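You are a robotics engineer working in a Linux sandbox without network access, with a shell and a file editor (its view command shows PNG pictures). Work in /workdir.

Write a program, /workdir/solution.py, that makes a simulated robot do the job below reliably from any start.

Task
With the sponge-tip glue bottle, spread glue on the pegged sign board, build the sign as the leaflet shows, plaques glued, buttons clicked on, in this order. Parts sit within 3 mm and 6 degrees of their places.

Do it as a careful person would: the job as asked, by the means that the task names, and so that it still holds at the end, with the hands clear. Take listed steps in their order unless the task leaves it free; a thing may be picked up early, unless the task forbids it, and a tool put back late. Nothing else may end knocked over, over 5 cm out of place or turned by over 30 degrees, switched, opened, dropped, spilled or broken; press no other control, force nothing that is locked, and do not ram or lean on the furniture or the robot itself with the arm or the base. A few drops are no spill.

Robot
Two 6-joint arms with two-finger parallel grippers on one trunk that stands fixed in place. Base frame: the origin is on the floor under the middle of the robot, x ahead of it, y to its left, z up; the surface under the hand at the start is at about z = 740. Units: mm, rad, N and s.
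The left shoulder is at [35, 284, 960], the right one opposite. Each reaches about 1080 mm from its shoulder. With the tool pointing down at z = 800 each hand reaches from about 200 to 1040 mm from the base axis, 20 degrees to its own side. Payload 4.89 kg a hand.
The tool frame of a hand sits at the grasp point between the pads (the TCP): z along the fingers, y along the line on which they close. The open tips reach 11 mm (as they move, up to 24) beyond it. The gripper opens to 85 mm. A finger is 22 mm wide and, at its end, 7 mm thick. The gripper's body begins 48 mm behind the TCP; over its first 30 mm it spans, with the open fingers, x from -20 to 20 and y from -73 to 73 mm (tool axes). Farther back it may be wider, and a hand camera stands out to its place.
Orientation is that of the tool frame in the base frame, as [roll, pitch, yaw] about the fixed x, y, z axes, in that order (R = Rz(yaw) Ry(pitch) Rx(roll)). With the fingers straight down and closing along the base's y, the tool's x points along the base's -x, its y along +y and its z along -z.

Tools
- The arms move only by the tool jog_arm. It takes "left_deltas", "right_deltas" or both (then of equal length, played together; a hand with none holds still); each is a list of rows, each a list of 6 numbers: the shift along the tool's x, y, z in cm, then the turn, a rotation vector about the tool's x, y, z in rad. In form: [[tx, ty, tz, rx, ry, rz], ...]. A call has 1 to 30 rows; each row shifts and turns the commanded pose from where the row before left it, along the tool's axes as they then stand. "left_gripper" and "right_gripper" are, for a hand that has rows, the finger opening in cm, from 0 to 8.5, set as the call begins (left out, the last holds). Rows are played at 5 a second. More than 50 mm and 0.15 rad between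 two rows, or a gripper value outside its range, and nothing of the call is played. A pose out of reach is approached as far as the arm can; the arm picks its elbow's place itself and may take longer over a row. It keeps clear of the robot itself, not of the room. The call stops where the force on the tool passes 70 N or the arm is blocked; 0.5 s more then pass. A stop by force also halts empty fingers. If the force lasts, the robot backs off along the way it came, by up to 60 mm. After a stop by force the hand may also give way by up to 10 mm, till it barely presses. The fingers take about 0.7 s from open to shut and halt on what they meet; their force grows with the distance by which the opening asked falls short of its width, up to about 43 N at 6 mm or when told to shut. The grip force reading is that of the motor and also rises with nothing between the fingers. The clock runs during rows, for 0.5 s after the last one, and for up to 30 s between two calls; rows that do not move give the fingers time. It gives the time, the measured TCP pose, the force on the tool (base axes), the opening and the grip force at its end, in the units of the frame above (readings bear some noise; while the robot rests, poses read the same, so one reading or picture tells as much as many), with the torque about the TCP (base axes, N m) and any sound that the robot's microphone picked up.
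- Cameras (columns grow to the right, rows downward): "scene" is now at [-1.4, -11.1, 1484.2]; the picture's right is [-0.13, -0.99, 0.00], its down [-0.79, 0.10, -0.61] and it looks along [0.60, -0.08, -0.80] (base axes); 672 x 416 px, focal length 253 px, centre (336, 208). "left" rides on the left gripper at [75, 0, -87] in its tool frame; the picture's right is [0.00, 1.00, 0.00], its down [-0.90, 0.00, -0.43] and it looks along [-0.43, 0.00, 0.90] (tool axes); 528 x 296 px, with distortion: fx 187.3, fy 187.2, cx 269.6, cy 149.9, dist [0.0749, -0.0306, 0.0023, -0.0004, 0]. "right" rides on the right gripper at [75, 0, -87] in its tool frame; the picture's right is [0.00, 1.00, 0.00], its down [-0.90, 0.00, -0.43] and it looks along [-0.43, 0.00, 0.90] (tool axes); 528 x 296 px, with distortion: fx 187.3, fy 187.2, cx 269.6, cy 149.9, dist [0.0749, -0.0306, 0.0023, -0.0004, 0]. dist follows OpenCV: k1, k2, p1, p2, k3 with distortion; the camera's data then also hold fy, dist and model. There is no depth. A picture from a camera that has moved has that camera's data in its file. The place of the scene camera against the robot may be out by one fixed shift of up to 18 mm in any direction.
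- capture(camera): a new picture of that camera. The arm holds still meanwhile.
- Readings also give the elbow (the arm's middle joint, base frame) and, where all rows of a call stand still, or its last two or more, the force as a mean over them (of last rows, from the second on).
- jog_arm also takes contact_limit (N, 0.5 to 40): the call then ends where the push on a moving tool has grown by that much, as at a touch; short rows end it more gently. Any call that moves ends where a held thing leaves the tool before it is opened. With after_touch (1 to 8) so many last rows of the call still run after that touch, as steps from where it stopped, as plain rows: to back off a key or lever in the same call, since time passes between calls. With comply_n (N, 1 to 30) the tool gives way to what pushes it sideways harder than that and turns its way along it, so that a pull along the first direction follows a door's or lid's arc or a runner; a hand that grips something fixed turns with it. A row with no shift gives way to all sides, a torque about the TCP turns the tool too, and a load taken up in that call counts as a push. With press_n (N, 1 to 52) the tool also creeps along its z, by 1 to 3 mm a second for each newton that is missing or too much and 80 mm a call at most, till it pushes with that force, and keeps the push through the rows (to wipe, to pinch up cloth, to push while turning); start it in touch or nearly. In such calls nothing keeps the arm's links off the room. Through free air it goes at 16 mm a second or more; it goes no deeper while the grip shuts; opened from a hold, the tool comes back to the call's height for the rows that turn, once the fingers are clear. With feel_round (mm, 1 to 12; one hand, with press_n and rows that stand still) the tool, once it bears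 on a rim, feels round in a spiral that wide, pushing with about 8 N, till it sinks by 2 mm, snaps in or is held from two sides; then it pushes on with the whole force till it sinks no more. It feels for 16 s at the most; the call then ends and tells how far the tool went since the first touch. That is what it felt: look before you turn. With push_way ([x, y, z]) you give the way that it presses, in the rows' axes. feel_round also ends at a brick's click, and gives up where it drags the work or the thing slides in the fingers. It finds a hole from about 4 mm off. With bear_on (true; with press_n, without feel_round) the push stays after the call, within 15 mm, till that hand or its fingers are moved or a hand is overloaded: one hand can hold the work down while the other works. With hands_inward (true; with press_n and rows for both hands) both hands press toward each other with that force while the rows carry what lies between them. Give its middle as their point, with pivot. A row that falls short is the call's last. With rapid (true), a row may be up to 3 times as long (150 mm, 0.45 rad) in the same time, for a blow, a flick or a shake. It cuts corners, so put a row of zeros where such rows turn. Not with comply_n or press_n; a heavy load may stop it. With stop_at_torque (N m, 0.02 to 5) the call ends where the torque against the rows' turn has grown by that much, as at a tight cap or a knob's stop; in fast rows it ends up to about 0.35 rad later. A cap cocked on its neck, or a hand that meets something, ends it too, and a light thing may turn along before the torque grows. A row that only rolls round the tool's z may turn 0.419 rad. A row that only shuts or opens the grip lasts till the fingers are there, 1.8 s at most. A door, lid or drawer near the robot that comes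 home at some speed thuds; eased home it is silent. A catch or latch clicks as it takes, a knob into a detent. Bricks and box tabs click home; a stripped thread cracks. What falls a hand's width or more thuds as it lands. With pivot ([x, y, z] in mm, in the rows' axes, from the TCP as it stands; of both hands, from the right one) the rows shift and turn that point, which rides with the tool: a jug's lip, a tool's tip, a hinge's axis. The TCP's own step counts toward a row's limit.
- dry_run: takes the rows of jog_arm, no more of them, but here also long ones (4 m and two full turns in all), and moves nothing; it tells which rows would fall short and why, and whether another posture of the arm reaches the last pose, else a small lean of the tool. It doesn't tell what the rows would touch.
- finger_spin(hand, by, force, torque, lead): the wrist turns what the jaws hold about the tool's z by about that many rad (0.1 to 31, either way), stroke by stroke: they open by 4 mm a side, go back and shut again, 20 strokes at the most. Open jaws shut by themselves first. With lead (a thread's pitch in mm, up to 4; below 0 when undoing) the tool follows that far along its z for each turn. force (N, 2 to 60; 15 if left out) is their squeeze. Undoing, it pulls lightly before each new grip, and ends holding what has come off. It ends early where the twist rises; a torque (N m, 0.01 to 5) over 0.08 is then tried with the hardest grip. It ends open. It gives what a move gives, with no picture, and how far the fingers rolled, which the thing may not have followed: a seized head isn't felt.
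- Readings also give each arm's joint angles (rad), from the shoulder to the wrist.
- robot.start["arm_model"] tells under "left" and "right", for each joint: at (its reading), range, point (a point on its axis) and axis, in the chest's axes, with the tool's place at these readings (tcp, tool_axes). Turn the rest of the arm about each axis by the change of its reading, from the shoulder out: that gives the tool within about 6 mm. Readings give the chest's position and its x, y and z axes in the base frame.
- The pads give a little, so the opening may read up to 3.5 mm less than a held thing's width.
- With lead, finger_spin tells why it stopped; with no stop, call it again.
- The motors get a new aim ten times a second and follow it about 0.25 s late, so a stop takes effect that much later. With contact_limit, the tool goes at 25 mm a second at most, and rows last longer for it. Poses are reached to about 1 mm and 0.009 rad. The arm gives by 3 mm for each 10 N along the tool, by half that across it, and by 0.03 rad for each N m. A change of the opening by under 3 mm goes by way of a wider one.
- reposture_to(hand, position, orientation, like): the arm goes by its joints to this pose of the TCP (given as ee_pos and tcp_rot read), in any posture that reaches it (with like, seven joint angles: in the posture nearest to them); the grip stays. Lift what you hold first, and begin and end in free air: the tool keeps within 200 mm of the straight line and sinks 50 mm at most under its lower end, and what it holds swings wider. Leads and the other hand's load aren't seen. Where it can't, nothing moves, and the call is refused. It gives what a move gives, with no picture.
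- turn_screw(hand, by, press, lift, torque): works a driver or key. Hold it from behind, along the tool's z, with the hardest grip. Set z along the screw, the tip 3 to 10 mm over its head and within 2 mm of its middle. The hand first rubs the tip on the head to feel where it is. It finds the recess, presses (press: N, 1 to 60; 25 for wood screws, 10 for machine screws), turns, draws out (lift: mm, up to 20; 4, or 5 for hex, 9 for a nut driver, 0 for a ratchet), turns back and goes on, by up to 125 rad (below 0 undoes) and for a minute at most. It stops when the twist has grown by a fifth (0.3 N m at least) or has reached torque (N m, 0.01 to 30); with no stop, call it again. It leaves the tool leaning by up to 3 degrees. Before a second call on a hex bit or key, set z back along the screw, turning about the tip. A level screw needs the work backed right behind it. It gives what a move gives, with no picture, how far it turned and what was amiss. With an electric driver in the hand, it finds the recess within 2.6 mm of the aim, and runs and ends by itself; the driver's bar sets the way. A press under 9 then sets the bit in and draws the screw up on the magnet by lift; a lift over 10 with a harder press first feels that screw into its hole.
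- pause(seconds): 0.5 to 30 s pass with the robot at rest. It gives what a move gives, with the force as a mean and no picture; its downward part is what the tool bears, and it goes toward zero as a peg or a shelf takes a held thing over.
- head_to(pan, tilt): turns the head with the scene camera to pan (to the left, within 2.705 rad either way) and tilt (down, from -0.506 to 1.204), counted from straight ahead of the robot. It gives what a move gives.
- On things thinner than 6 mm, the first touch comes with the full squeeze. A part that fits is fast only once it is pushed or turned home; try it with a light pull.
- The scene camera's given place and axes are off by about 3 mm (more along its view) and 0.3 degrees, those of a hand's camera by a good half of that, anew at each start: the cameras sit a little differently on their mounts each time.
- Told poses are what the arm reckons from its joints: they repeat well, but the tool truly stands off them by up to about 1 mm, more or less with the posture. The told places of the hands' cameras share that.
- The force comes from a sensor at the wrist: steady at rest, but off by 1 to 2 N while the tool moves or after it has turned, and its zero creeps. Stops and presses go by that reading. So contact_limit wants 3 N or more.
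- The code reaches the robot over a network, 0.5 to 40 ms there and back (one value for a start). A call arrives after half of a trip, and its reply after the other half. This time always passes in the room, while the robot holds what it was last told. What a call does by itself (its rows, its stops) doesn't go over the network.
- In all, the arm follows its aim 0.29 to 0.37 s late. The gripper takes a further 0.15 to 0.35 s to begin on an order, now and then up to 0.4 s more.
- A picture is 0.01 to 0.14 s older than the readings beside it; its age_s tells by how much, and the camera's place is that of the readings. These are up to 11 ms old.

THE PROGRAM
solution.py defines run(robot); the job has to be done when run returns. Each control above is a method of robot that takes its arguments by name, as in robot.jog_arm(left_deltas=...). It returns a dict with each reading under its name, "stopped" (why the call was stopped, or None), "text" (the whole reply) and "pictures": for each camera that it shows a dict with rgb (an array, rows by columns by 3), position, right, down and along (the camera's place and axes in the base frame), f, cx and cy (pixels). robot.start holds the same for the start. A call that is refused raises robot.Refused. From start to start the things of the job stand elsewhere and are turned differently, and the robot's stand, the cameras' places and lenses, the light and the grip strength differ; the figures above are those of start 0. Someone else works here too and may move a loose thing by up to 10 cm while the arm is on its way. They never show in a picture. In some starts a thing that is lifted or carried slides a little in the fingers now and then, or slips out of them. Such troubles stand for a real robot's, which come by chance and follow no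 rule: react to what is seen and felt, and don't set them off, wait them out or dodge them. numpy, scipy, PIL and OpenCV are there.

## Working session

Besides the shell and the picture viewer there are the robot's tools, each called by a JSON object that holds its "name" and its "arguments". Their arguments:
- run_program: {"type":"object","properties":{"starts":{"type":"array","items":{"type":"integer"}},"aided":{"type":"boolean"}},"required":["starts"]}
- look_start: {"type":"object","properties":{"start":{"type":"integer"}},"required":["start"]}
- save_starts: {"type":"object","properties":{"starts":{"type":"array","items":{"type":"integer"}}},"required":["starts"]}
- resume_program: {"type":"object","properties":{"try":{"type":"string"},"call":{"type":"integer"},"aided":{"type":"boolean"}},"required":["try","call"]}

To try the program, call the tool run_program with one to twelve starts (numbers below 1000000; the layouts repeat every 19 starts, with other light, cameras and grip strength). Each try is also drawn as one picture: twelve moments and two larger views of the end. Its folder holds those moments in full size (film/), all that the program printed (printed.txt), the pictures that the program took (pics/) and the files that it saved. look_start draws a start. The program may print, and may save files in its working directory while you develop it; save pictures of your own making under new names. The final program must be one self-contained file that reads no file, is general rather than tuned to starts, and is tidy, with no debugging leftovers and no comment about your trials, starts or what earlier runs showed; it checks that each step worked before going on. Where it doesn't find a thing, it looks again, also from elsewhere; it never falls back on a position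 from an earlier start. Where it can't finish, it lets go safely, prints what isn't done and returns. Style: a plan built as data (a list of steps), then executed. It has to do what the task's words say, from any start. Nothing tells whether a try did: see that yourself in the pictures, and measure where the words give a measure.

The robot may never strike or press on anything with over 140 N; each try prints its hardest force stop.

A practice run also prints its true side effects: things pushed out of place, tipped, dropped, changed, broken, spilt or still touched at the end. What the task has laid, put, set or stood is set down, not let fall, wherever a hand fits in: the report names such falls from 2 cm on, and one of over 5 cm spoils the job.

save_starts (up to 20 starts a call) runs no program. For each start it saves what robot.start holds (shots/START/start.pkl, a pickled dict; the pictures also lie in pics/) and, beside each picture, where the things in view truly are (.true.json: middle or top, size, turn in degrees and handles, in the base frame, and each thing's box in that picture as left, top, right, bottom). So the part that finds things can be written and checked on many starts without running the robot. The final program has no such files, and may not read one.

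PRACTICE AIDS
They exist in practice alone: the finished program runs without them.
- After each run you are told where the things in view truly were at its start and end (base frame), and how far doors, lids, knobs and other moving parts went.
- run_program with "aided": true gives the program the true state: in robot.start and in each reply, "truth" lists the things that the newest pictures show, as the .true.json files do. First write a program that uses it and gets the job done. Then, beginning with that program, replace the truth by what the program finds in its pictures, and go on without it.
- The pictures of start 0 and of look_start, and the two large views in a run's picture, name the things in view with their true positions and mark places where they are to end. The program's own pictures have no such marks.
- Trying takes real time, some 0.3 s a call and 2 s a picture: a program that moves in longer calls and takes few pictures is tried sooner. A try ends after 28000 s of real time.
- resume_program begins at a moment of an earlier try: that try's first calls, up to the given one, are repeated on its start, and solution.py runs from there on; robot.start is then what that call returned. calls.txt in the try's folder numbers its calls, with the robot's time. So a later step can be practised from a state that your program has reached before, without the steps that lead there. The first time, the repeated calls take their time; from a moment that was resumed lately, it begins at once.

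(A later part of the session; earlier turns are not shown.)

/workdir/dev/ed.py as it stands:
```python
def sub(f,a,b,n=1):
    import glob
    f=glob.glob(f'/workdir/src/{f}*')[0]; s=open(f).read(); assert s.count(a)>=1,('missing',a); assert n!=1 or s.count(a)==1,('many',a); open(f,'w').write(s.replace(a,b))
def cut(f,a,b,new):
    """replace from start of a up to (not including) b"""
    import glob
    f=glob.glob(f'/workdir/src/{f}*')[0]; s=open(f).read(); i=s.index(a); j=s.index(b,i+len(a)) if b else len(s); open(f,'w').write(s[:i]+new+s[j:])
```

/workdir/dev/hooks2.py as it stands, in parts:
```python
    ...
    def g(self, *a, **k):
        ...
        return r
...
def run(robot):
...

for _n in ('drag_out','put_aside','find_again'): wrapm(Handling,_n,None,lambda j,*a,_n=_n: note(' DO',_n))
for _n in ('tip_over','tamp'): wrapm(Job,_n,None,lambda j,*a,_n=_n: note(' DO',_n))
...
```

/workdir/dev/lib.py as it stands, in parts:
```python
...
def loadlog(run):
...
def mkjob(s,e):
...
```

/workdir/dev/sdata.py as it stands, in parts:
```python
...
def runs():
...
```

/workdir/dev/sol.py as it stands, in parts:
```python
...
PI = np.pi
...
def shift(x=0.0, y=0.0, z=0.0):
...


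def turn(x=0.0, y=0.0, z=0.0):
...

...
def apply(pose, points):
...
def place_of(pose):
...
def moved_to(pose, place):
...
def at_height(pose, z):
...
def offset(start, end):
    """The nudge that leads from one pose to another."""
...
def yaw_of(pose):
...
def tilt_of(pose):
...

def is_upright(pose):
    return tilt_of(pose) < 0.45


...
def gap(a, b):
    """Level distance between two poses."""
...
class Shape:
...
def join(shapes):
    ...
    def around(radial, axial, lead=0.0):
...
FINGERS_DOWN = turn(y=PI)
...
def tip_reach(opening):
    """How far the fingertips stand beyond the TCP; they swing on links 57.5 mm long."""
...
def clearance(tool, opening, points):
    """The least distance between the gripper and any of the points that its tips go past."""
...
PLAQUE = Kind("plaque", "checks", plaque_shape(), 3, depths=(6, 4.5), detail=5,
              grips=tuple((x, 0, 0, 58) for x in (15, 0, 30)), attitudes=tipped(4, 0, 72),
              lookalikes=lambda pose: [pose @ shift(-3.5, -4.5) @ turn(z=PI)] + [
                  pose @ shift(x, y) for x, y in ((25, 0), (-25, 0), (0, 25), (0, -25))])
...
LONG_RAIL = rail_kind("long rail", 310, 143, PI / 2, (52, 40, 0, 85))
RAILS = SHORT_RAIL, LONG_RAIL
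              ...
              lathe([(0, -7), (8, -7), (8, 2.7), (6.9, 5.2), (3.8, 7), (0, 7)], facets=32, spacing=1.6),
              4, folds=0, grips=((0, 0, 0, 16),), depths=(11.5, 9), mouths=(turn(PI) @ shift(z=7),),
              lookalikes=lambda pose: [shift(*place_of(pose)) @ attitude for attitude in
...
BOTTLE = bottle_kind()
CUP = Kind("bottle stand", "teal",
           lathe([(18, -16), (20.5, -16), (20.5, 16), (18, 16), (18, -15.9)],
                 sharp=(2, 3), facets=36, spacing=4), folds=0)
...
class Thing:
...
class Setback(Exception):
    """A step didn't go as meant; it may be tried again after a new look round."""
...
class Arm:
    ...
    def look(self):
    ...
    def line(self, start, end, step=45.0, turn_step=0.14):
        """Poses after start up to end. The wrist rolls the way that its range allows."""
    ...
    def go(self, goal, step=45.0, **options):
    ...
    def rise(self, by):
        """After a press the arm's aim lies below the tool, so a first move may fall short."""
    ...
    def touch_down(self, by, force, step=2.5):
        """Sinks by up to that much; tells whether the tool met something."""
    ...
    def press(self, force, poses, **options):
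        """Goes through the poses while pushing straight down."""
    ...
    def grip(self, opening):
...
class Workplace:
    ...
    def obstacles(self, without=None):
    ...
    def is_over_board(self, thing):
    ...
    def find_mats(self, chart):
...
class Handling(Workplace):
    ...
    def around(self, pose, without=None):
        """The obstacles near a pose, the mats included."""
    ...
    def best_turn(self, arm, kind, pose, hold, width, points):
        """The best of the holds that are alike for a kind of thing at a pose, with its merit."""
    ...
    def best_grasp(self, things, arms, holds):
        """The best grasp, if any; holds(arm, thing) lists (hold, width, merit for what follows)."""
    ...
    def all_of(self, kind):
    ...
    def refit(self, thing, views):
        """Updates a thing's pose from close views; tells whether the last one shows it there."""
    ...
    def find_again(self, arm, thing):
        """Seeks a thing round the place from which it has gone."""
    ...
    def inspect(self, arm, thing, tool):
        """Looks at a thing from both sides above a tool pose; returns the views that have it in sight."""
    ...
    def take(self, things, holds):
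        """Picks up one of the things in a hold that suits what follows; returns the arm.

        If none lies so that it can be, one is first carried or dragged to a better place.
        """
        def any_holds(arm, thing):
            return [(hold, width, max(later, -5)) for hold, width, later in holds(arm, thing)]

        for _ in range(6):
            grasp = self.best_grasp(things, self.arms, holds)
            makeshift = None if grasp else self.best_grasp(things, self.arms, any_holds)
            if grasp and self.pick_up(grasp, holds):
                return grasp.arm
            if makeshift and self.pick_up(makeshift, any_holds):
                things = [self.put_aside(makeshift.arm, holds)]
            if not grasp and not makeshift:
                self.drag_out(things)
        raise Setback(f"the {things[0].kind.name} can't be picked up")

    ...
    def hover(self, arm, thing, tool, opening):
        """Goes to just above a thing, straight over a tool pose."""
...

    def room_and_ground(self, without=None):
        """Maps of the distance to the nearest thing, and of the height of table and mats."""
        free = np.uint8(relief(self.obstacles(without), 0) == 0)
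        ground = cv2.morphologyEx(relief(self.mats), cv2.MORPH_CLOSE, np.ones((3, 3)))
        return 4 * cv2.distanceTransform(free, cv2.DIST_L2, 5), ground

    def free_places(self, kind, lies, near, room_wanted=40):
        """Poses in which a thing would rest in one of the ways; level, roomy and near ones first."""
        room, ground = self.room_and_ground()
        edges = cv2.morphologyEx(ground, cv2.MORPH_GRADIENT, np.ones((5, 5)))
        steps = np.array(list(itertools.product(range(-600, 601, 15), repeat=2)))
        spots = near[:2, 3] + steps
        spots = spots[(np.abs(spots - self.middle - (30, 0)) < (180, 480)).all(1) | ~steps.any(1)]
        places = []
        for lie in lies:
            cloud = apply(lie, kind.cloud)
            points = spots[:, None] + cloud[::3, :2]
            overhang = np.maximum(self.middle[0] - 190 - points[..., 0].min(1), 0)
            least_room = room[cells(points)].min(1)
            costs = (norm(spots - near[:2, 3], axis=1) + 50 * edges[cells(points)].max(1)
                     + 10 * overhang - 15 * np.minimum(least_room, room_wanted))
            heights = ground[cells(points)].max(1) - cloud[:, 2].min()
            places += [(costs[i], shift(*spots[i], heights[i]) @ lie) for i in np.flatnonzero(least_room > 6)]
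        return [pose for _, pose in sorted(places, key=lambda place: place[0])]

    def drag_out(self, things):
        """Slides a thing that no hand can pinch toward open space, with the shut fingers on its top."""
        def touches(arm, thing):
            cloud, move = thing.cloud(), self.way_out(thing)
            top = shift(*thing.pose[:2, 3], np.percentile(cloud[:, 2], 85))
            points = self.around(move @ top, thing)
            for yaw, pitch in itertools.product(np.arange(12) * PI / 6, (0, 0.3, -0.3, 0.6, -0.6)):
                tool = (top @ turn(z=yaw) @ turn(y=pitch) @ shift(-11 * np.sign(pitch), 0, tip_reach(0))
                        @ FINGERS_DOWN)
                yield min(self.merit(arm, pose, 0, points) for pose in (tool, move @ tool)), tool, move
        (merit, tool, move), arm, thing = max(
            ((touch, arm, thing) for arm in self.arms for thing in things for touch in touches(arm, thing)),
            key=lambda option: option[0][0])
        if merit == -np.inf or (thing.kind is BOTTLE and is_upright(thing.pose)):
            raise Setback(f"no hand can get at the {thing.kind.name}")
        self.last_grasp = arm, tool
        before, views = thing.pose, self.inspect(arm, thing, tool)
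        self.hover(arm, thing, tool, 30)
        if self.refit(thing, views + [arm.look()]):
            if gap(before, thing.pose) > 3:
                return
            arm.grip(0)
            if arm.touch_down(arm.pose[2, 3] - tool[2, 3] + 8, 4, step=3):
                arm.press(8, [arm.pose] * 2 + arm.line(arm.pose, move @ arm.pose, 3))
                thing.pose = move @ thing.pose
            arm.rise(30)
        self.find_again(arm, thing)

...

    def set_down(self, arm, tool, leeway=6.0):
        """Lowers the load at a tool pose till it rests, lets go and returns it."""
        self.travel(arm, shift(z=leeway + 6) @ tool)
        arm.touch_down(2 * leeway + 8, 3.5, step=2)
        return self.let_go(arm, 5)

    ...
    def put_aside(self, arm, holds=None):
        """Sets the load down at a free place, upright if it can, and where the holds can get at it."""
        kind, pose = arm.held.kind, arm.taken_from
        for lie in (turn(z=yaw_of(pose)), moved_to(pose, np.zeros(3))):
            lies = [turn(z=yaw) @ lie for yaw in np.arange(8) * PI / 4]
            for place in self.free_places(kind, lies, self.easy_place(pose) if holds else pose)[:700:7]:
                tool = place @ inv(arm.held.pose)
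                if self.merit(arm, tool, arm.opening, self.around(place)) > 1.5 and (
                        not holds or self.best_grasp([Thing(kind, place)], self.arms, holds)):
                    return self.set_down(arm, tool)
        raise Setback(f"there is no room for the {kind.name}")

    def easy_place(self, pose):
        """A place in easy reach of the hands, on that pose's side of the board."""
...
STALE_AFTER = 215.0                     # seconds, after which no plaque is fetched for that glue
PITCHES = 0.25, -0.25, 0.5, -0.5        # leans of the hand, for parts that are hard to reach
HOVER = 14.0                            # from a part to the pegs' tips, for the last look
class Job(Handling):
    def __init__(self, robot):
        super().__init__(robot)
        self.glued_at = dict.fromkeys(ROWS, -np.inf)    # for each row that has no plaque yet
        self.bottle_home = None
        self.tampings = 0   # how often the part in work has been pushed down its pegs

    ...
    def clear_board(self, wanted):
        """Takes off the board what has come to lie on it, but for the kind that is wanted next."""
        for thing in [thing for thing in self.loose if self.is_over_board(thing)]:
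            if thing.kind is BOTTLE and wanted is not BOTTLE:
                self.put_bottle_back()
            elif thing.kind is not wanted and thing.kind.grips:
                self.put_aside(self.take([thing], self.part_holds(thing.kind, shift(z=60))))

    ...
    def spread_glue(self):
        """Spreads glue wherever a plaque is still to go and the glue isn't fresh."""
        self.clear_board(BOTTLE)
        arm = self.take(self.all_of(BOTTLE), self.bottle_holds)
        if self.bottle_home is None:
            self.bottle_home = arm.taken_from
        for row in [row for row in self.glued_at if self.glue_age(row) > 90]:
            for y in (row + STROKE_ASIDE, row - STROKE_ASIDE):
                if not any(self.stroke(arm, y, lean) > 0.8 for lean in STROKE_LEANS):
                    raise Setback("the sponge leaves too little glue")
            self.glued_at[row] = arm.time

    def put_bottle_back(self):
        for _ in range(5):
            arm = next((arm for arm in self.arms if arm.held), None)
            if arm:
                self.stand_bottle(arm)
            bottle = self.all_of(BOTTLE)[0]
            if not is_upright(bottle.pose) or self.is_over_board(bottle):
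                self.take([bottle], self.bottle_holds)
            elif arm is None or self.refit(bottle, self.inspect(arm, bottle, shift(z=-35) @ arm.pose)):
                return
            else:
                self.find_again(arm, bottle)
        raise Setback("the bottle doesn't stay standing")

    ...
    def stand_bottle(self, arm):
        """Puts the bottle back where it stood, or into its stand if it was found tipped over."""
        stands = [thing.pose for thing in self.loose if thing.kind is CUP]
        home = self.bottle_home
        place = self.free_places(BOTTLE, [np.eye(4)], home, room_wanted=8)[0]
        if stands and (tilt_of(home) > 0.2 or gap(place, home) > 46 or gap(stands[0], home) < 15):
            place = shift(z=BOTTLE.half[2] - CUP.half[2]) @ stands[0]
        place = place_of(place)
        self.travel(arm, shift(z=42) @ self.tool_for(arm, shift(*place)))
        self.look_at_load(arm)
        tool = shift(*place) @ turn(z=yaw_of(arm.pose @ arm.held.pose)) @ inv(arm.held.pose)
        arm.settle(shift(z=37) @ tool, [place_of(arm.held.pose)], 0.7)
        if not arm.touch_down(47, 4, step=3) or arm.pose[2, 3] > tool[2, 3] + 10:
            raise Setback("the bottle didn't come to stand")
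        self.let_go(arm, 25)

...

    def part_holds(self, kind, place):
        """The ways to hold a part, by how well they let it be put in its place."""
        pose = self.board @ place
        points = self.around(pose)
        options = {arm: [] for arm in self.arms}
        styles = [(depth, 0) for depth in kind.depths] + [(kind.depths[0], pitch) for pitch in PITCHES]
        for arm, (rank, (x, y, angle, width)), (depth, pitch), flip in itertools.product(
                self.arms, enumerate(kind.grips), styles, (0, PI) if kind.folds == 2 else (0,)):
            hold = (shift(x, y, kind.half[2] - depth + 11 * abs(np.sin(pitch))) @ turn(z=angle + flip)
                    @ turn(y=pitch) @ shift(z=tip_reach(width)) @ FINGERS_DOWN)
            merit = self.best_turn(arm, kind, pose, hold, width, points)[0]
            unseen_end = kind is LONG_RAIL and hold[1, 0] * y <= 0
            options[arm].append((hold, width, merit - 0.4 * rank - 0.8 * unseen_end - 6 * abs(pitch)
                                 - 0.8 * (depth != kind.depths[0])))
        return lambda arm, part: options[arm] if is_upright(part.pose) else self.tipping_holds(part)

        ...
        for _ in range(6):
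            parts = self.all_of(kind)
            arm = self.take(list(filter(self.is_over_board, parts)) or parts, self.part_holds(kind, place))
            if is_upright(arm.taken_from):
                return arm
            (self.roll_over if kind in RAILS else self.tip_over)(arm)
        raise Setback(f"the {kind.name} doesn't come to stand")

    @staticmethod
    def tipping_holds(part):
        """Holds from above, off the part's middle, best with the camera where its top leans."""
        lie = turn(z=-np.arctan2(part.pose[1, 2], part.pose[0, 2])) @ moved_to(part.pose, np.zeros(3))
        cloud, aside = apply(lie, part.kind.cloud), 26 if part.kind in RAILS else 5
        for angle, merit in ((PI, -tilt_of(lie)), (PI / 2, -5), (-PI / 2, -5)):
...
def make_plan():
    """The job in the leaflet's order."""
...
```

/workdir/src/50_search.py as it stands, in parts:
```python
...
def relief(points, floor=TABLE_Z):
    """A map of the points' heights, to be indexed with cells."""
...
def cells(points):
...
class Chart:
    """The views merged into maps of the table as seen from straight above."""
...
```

```bash
cd /workdir && cat > /tmp/e.py <<'EOF'
from ed import *
sub('00','''def is_upright(pose):
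    return tilt_of(pose) < 0.45''','''def is_right_side_up(pose):
    return tilt_of(pose) < 0.75''')
sub('90','if not is_upright(bottle.pose) or','if tilt_of(bottle.pose) > 0.35 or')
sub('90','''        if self.bottle_home is None:
            self.bottle_home = arm.taken_from
''','''        if tilt_of(arm.taken_from) < 0.2:
            self.bottle_home = arm.taken_from
''')
sub('90','        self.bottle_home = None\n','        self.bottle_home = None     # where the bottle stood, if it did\n')
cut('90','        home = self.bottle_home\n','        place = place_of(place)','''        home = arm.taken_from if self.bottle_home is None else self.bottle_home
        place = self.free_places(BOTTLE, [np.eye(4)], home, room_wanted=8)[0]
        if stands and (tilt_of(home) > 0.2 or gap(place, home) > 46 or gap(stands[0], home) < 15):
            place = shift(z=BOTTLE.half[2] - CUP.half[2]) @ stands[0]
''')
cut('90','    def part_holds(','    @staticmethod\n    def tipping_holds','''    def part_holds(self, part, place):
        """The ways to hold a part and its like, by how well they let it be put in a place."""
        kind, pose = part.kind, self.board @ place
        points = self.around(pose, part)
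        options = {arm: [] for arm in self.arms}
        styles = [(depth, 0) for depth in kind.depths] + [(kind.depths[0], pitch) for pitch in PITCHES]
        for arm, (rank, (x, y, angle, width)), (depth, pitch), flip in itertools.product(
                self.arms, enumerate(kind.grips), styles, (0, PI) if kind.folds == 2 else (0,)):
            hold = (shift(x, y, kind.half[2] - depth) @ turn(z=angle + flip) @ turn(y=pitch)
                    @ shift(-14 * pitch, 0, (11 - 14 * abs(pitch)) * np.tan(abs(pitch)) + tip_reach(width))
                    @ FINGERS_DOWN)
            merit = self.best_turn(arm, kind, pose, hold, width, points)[0] if abs(pitch) < 0.6 else -np.inf
            unseen_end = kind is LONG_RAIL and hold[1, 0] * y <= 0
            options[arm].append((hold, width, merit - 0.4 * rank - 0.8 * unseen_end - 6 * abs(pitch)
                                 - 0.8 * (depth != kind.depths[0])))

        def holds(arm, thing):
            if not is_right_side_up(thing.pose):
                return self.tipping_holds(thing)
            from_above = self.tipping_holds(thing) if tilt_of(thing.pose) > 0.3 else ()
            return options[arm] + [(hold, width, -np.inf) for hold, width, _ in from_above]
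        return holds

    def fetch(self, kind, place):
        """Picks up a part right side up, turning one over first if need be; returns the arm."""
        for _ in range(6):
            parts = list(filter(self.is_over_board, self.all_of(kind))) or self.all_of(kind)
            arm = self.take(parts, self.part_holds(parts[0], place))
            if is_right_side_up(arm.taken_from):
                return arm
            (self.roll_over if kind in RAILS else self.tip_over)(arm)
        raise Setback(f"the {kind.name} doesn't come to stand")

''')
sub('90','self.part_holds(thing.kind, shift(z=60))','self.part_holds(thing, shift(z=60))')
sub('90','PITCHES = 0.25, -0.25, 0.5, -0.5        # leans','PITCHES = 0.25, -0.25, 0.5, -0.5, 0.78, -0.78   # leans')
sub('40','grips=((0, 0, 0, 16),), depths=(11.5, 9), mouths=(turn(PI) @ shift(z=7),),','grips=tuple((x, 0, 0, 16) for x in (0, 5.5, -5.5)), depths=(11.5, 9),\n              mouths=(turn(PI) @ shift(z=7),),')
cut('80','    def room_and_ground(','    def free_places','''    def room_and_ground(self, points):
        """Maps of the distance to the nearest of the points, and of the height of table and mats."""
        free = np.uint8(relief(points, 0) == 0)
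        ground = cv2.morphologyEx(relief(self.mats), cv2.MORPH_CLOSE, np.ones((3, 3)))
        return 4 * cv2.distanceTransform(free, cv2.DIST_L2, 5), ground

''')
sub('80','room, ground = self.room_and_ground()','room, ground = self.room_and_ground(self.obstacles())')
sub('80','self.drag_out(things)','self.slide_out(things)')
sub('80','first carried or dragged to','first carried or slid to')
cut('80','    def drag_out(','    def set_down','''    def slide_out(self, things):
        """Slides a thing that no hand can pinch toward open space, with the shut fingers."""
        options = [(*option, thing) for thing in things for option in self.slides(thing)]
        merit, arm, tool, move, on_top, thing = max(options, key=lambda option: option[0])
        if merit == -np.inf or (thing.kind is BOTTLE and is_right_side_up(thing.pose)):
            raise Setback(f"no hand can get at the {thing.kind.name}")
        before, views = thing.pose, self.inspect(arm, thing, tool)
        self.hover(arm, thing, tool, 30)
        if self.refit(thing, views + [arm.look()]):
            if gap(before, thing.pose) > 3:
                return
            self.failed_grasps.append((arm, tool))
            arm.grip(0)
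            if on_top and arm.touch_down(arm.pose[2, 3] - tool[2, 3] + 8, 4, step=3):
                arm.press(4.5, [arm.pose] * 2 + arm.line(arm.pose, move @ arm.pose, 3))
            if not on_top and not arm.touch_down(arm.pose[2, 3] - tool[2, 3], 4, step=3):
                arm.go(move @ arm.pose, 3, contact_limit=3.5)
            thing.pose = shift(*offset(tool, arm.pose)[:2]) @ thing.pose
            arm.rise(35)
        self.find_again(arm, thing)

    def slides(self, thing):
        """Ways to push a thing from behind, or else to draw it by its top."""
        cloud, points = thing.cloud(), self.around(thing.pose, thing)
        for worth, heading, length, ground in self.ways_out(thing)[:6]:
            course = at_height(shift(*place_of(thing.pose)), 0) @ turn(z=heading)
            local = apply(inv(course), cloud)
            rear = local[np.abs(local[:, 1]) < 12, 0].min() - 14
            starts = {True: shift(z=np.percentile(cloud[:, 2], 85)), False: shift(rear, 0, ground + 2)}
            for arm, on_top, yaw, pitch in itertools.product(
                    self.arms, starts, np.arange(8) * PI / 4, (0, 0.35, -0.35, 0.7)):
                move = shift(*(length + 5 * (not on_top)) * course[:3, 0])
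                tool = (course @ starts[on_top] @ turn(z=yaw) @ turn(y=pitch)
                        @ shift(-11 * np.sign(pitch), 0, tip_reach(0)) @ FINGERS_DOWN)
                merit = min(self.merit(arm, tool, 0, points if on_top else np.vstack([points, cloud])),
                            self.merit(arm, move @ tool, 0, points))
                yield merit + worth / 10 - 2.5 * on_top, arm, tool, move, on_top

    def ways_out(self, thing):
        """Headings and lengths that take a thing to more room and easier reach, the best first."""
        cloud, easy, points = thing.cloud(), self.easy_place(thing.pose), self.obstacles(thing)
        base = np.percentile(cloud[:, 2], 10)
        room, ground = self.room_and_ground(points[points[:, 2] > base + 3])
        ways = []
        for heading, length in itertools.product(np.arange(24) * PI / 12, (15, 35, 65)):
            step = length * turn(z=heading)[:3, 0]
            path = cloud + np.linspace(0.3, 1, 8)[:, None, None] * step
            rooms, height = room[cells(path)].min(1), ground[cells(path)].max()
            worth = (min(rooms[-1], 25) - 8 * (rooms < 2).sum() - 40 * (height > base + 4)
                     + (gap(thing.pose, easy) - gap(shift(*step) @ thing.pose, easy)) / 3)
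            ways.append((worth, heading, length, max(height, cloud[:, 2].min())))
        return sorted(ways, reverse=True)

''')
cut('80','        for lie in (turn(z=yaw_of(pose)), moved','        raise Setback(f"there is no room for the','''        for least, lie in itertools.product((1.5, -5), (turn(z=yaw_of(pose)), moved_to(pose, np.zeros(3)))):
            lies = [turn(z=yaw) @ lie for yaw in np.arange(8) * PI / 4]
            for place in self.free_places(kind, lies, self.easy_place(pose) if holds else pose)[:700:7]:
                merit, spin = self.best_turn(arm, kind, place, hold, arm.opening, self.around(place))
                if merit > least and (not holds or self.best_grasp([Thing(kind, place)], self.arms, holds)):
                    return self.set_down(arm, place @ spin @ hold)
''')
sub('80','kind, pose = arm.held.kind, arm.taken_from','kind, pose, hold = arm.held.kind, arm.taken_from, inv(arm.held.pose)')
EOF
./py /tmp/e.py; sed -i 's/drag_out/slide_out/' dev/hooks.py dev/hooks2.py; grep -n is_upright src/*.py
cat > /tmp/a.py <<'EOF'
from sdata import *
from multiprocessing import Pool
def one(run):
    s=int(run[9:]); V,L=loadlog(run); e=dict([e for k,e in L if k=='survey'][0]); e.setdefault('mats',None); j=mkjob(s,e)
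    j.find_mats(Chart(V[e['views'][0]:e['views'][1]],j.middle-(260,600),j.middle+(340,600))); out=[]
    for st in make_plan()[3:-1]:
        kind,place,_=st.arguments
        if kind is PLAQUE: j.loose=[x for x in j.loose if not j.is_over_board(x)]
        parts=[x for x in j.loose if x.kind is kind]
        if not parts: continue
        H=j.part_holds(parts[0],place); g=j.best_grasp(parts,j.arms,H); how=''
        if not g:
            how='MAKESHIFT'; g=j.best_grasp(parts,j.arms,lambda a,t:[(h,w,max(l,-5)) for h,w,l in H(a,t)])
        if not g:
            t0=time.time(); o=max(j.slides(parts[0]),key=lambda o:o[0]); out.append(f'{st.text[7:-5]} SLIDE {np.rint(place_of(parts[0].pose))} t{tilt_of(parts[0].pose):.1f} m{o[0]:.1f} {o[1].hand} {np.rint(place_of(o[3]))} top={o[4]} {time.time()-t0:.0f}s'); t=parts[0]
        else:
            t=g.thing; room=clearance(t.pose@g.hold,g.width,j.around(t.pose,t)); lean=PI-tilt_of(g.hold)
            if how or room<2 or (lean>.1 and tilt_of(t.pose)<1): out.append(f'{st.text[7:-5]} {how} {np.rint(place_of(t.pose))} t{tilt_of(t.pose):.1f} m{g.merit:.1f} {g.arm.hand[0]} room{room:.1f} lean{lean:.2f}')
        j.loose.remove(t); j.mounted.append(Thing(kind,place))
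    return f'{s}({s%19}): '+'; '.join(out)
R={s%19:r for s,r in runs().items()}
with Pool(2) as p: print('\n'.join(p.map(one,[R[k] for k in sorted(R)]+['019_start17','019_start5','019_start8'])))
EOF
OMP_NUM_THREADS=1 ./py /tmp/a.py
```

```text
19(0): button 3  [ 500. -224.  747.] t1.6 m-5.5 r room-1.8 lean1.58; button 4 SLIDE [ 774. -240.  746.] t1.6 m5.1 right [ -0. -40.   0.] top=False 6s
20(1): plaque 3  [610. 393. 749.] t0.1 m6.0 l room10.3 lean0.25
2(2): 
3(3): plaque 3  [600. 370. 750.] t0.1 m5.0 l room17.6 lean0.25
23(4): snowflake 2  [ 442. -107.  747.] t0.1 m2.6 r room-0.2 lean0.00; button 2  [ 272. -107.  745.] t0.0 m5.4 r room7.1 lean0.25; button 4 SLIDE [ 276. -248.  747.] t1.5 m3.9 right [-13.   7.   0.] top=True 7s
24(5): 
25(6): plaque 3  [426. 439. 744.] t0.0 m5.5 r room24.7 lean0.25
7(7): button 4  [580.  67. 744.] t1.6 m-9.2 r room-1.1 lean1.56
27(8): 
9(9): plaque 3  [323. 448. 748.] t0.1 m6.2 l room11.1 lean0.25; snowflake 2  [ 536. -101.  749.] t0.2 m1.9 r room-0.1 lean0.25; green H 2  [570. 442. 749.] t0.1 m5.5 l room15.7 lean0.25
29(10): red H 3  [650. 382. 751.] t0.2 m5.9 l room60.0 lean0.25
11(11): 
31(12): green H 2  [481. 177. 752.] t0.0 m6.2 l room3.6 lean0.25
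32(13): red H 3  [281. 207. 749.] t0.1 m7.2 l room15.6 lean0.25
33(14): short rail 2  [ 518. -275.  755.] t0.0 m3.6 r room0.7 lean0.00
15(15): red H 3  [270. 202. 748.] t0.1 m5.9 r room15.5 lean0.25
16(16): plaque 3  [848. 481. 749.] t0.1 m4.7 l room60.0 lean0.25
36(17): plaque 3 SLIDE [232. 351. 748.] t0.1 m5.8 right [ -0. -40.   0.] top=False 2s; snowflake 2  [ 319. -486.  750.] t0.1 m6.9 r room28.4 lean0.25; button 2  [ 215. -201.  746.] t0.0 m-0.6 l room0.6 lean0.50; button 4  [204. -57. 747.] t1.6 m-8.3 r room-0.6 lean1.57
37(18): 
17(17): plaque 3 SLIDE [231. 351. 749.] t0.1 m5.7 right [ -0. -40.   0.] top=False 2s; snowflake 2  [ 319. -486.  745.] t0.0 m6.8 r room24.4 lean0.25; button 3 SLIDE [204. -57. 746.] t1.5 m5.5 right [ -0. -70.   0.] top=False 3s; button 4 SLIDE [ 214. -201.  745.] t1.5 m3.0 left [  8. -13.   0.] top=True 4s
5(5): button 4  [ 538. -243.  748.] t1.6 m-4.4 r room-0.9 lean1.56
8(8): plaque 2  [510. 396. 748.] t0.1 m5.4 l room11.3 lean0.25; plaque 3  [675. 323. 744.] t0.0 m2.7 l room0.1 lean0.00
```

```bash
cd /workdir && ls && wc -l src/*.py dev/*.py && cat build.sh && cat dev/hooks.py dev/hooks2.py
```

```text
build.sh
dev
pics
py
runs
shots
solution.py
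src
start0
v
   106 src/00_head.py
   153 src/10_shapes.py
    51 src/20_gripper.py
   216 src/30_view.py
   202 src/40_kinds.py
   212 src/50_search.py
   134 src/60_arm.py
   230 src/70_table.py
   301 src/80_hands.py
   440 src/90_job.py
    12 dev/ages.py
    17 dev/b1.py
    29 dev/b2.py
    40 dev/base.py
    20 dev/bdata.py
    26 dev/cal.py
    12 dev/det.py
     7 dev/ed.py
    36 dev/hooks.py
    76 dev/hooks2.py
    76 dev/lib.py
    35 dev/mkresume.py
    10 dev/mont.py
    13 dev/moves.py
    45 dev/parts.py
    40 dev/pegs.py
    14 dev/pegs2.py
    16 dev/reach.py
    14 dev/resume.py
    25 dev/reval.py
    10 dev/sdata.py
    22 dev/seval.py
  2045 dev/sol.py
    10 dev/t1.py
    12 dev/thr.py
    19 dev/u.py
    18 dev/x1.py
    12 dev/x2.py
    18 dev/x3.py
    42 dev/x4.py
    49 dev/x5.py
  4865 total
#!/bin/bash
# build.sh [extra dev files]
cd /workdir; cat src/[0-9]*.py "$@" > solution.py; python3 -m pyflakes solution.py 2>/dev/null; python3 -c "import solution"


# ---- development hooks ----
import pickle, time, traceback
LOG = []
_look = Arm.look
def _look2(self):
    reply = self.robot.capture(camera=self.hand)
    v = View(reply["pictures"][self.hand], self.mount, self.pose, self.opening)
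    v.index = sum(e[0] == 'view' for e in LOG)
    c = dict(reply["pictures"][self.hand]); c['rgb'] = cv2.imencode('.png', np.asarray(c['rgb']))[1]
    LOG.append(('view', dict(c, hand=self.hand, mount=self.mount, tool=self.pose, w=self.opening, t=reply.get('t'), truth=reply.get('truth'))))
    return v
Arm.look = _look2
TRACE = []
def note(*a):
    with np.printoptions(precision=2, suppress=True, linewidth=200):
        TRACE.append(' '.join(f'{x:.2f}' if isinstance(x, (float, np.floating)) else str(x) for x in a))
_read = Arm.read
def _read2(self, reply):
    self.reply = reply
    return _read(self, reply)
Arm.read = _read2
_play = Arm.play
def _play2(self, rows, opening=None, **options):
    want = self.pose
    for r in rows: want = want @ motion(np.array(r) * [10, 10, 10, 1, 1, 1])
    try:
        return _play(self, rows, opening, **options)
    finally:
        r = self.reply; options.pop('push_way', 0)
        extra = {k: v for k, v in r.items() if not k.startswith(('left_', 'right_', 'chest', 'head', 'stopped in', 'hardest', 'stops so')) and 'joints allow' not in k and k not in ('stopped', 'text', 't', 'pictures', 'truth')}
        note('   .', r['t'], self.hand[0], len(rows), options, opening, 'at', place_of(self.pose), 'err', offset(want, self.pose) * [1, 1, 1, 1e3, 1e3, 1e3], 'F', r[self.hand + '_ft_force'], 'w', self.opening, (r['stopped'] or '')[:150].replace('the force on the tool changed by as much as was asked', 'TOUCH').split('; the commanded')[0], extra or '')
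Arm.play = _play2
def dump():
    pickle.dump(LOG, open('log.pkl', 'wb')); open('trace.txt', 'w').write('\n'.join(TRACE) + '\n')
K6 = np.array([1, 1, 1, 1e3, 1e3, 1e3])
MAXSET = 4
def wrapm(cls, name, after=None, before=None):
    f = getattr(cls, name)
    def g(self, *a, **k):
        b = before(self, *a) if before else None
        r = f(self, *a, **k)
        if after: after(self, r, b, *a)
        return r
    setattr(cls, name, g)
FITS = []
_fit = fit
def fit(*a, **k):
    r = _fit(*a, **k); FITS.append(r); return r
_identify = identify
def identify(*a, **k):
    n = len(FITS); r = _identify(*a, **k); del FITS[n:]; FITS.append(Fit(r.pose, r.score, r.seen, r.colour)); return r
def state(j): return dict(board=j.board, mounted=[(t.kind.name, t.pose) for t in j.mounted], loose=[(t.kind.name, t.pose) for t in j.loose], leaflet=j.leaflet and j.leaflet.pose, middle=j.middle)
def _sv(j, r, b, *a):
    LOG.append(('survey', dict(state(j), mats=j.mats, views=(b, nviews()))))
    note('SURVEY', b, nviews(), 'board', place_of(j.board), 'leaf', place_of(j.leaflet.pose), j.leaflet.score, '; '.join(f'{t.kind.name} {t.score:.2f}' + (f' {np.rint(place_of(t.pose))} t{np.degrees(tilt_of(t.pose)):.0f}' if t.kind in (BUTTON, BOTTLE, SNOWFLAKE) or t.score < .5 else '') for t in j.loose), 'N', len(j.loose) + len(j.mounted))
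def nviews(): return sum(e[0] == 'view' for e in LOG)
wrapm(Workplace, 'survey', _sv, lambda *a: nviews())
def _rf(j, r, b, thing, views):
    LOG.append(('refit', dict(kind=thing.kind.name, before=b[0], after=thing.pose, ok=r, views=[v.index for v in views])))
    f = FITS[b[1]:]
    note(' refit', thing.kind.name, [v.index for v in views], r, np.array([x.score for x in f]), 'col', f[0].colour, 'moved', offset(b[0], thing.pose) * K6, 'z', thing.pose[2, 3], 'tilt', np.degrees(tilt_of(f[0].pose)), np.degrees(tilt_of(thing.pose)))
wrapm(Handling, 'refit', _rf, lambda j, t, v: (t.pose, len(FITS)))
wrapm(Handling, 'best_grasp', lambda j, g, b, *a: g and note(' choose', g.arm.hand, place_of(g.thing.pose), 'merit', g.merit, 'hold', place_of(g.hold), 'w', g.width, 'tilt', 180 - np.degrees(tilt_of(g.thing.pose @ g.hold)), 'room', clearance(g.thing.pose @ g.hold, g.width, j.around(g.thing.pose, g.thing))))
def _ll(j, v, b, arm):
    LOG.append(('load', dict(state(j), kind=arm.held.kind.name, before=b[0], after=arm.held.pose, view=v.index)))
    note(' load', arm.held.kind.name, v.index, np.array([x.score for x in FITS[b[1]:]]), 'change', offset(b[0], arm.held.pose) * K6, 'loose', offset(b[0], inv(arm.pose) @ FITS[-1].pose) * K6)
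wrapm(Handling, 'look_at_load', _ll, lambda j, arm: (arm.held.pose, len(FITS)))
wrapm(Job, 'follow_board', lambda j, r, b, v: note(' board', v.index, FITS[-1].score, FITS[-1].seen, (offset(b, j.board) * K6)[[0, 1, 5]]), lambda j, v: j.board)
def _cs(j, r, b, arm, part, place):
    LOG.append(('seat', dict(state(j), view=nviews() - 1)))
    note(' seat', part.kind.name, np.array([f.score for f in FITS[-2:]]), 'by touch', offset(j.board @ place, part.pose)[:3])
wrapm(Job, 'check_seat', _cs, lambda *a: len(FITS))
class TooMany(Exception): pass
NSET = [0]
def _si(self, text):
    Exception.__init__(self, text); NSET[0] += 1
    note('SETBACK', text, 'view', nviews() - 1, np.array([f.score for f in FITS[-3:]]), [f.name for f in traceback.extract_stack()[-6:-1] if f.name != 'g'])
    if NSET[0] > MAXSET: raise TooMany(text)
Setback.__init__ = _si
_execute = execute
def execute(job, step, *a):
    global JOB
    JOB = job; note('STEP', step.text); LOG.append(('step', dict(state(job), text=step.text, glued_at=dict(job.glued_at), bottle_home=job.bottle_home, mats=job.mats, mounts={a.hand: a.mount for a in job.arms}))); r = _execute(job, step, *a); dump(); return r
_run = run
def run(robot):
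    try: _run(robot)
    except TooMany as e: print('too many setbacks', e)
    except Exception: note(traceback.format_exc()); print('crash')
    LOG.append(('end', state(JOB))); print('setbacks', NSET[0]); dump()
wrapm(Job, 'glue_share', lambda j, r, b, v, y: note(' glue', v.index, y, r))

_settle = Arm.settle
def _settle2(self, goal, points, *a):
    n = len(TRACE); _settle(self, goal, points, *a); k = len(TRACE) - n; last = TRACE[-1]; del TRACE[n:]; TRACE.append(last + f' settle x{k}')
Arm.settle = _settle2
SEEN = []
def _truth(self, v, b):
    for t in LOG[-1][1]['truth'] or ():
        c = np.array(t['centre'])
        if not any(n == t['name'] and norm(c - p) < 4 for n, p in SEEN):
            SEEN.append((t['name'], c))
            if JOB.surveys and any(w in t['name'] for w in ('glue','pegged','gingham','drilled','rail','gold','cup','stand')) and not any(norm(c[:2] - x.pose[:2, 3]) < 4 for x in JOB.loose + JOB.on_board() + [Thing(BOARD, JOB.board)] + [Thing(a.held.kind, a.pose @ a.held.pose) for a in JOB.arms if a.held]):
                note('TRUTH surprise', v.index, t['name'], c, t['yaw'], t['tilt'])
wrapm(Arm, 'look', _truth)

for _n in ('slide_out','put_aside','find_again'): wrapm(Handling,_n,None,lambda j,*a,_n=_n: note(' DO',_n))
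for _n in ('tip_over','tamp'): wrapm(Job,_n,None,lambda j,*a,_n=_n: note(' DO',_n))
wrapm(Job,'sticks',lambda j,r,b,*a: note(' sticks',r))
wrapm(Job,'roll_over',None,lambda j,*a: note(' DO roll_over'))
wrapm(Job,'__init__',lambda j,r,b,robot: LOG.append(('model',dict(arm_model=robot.start['arm_model']))))
```

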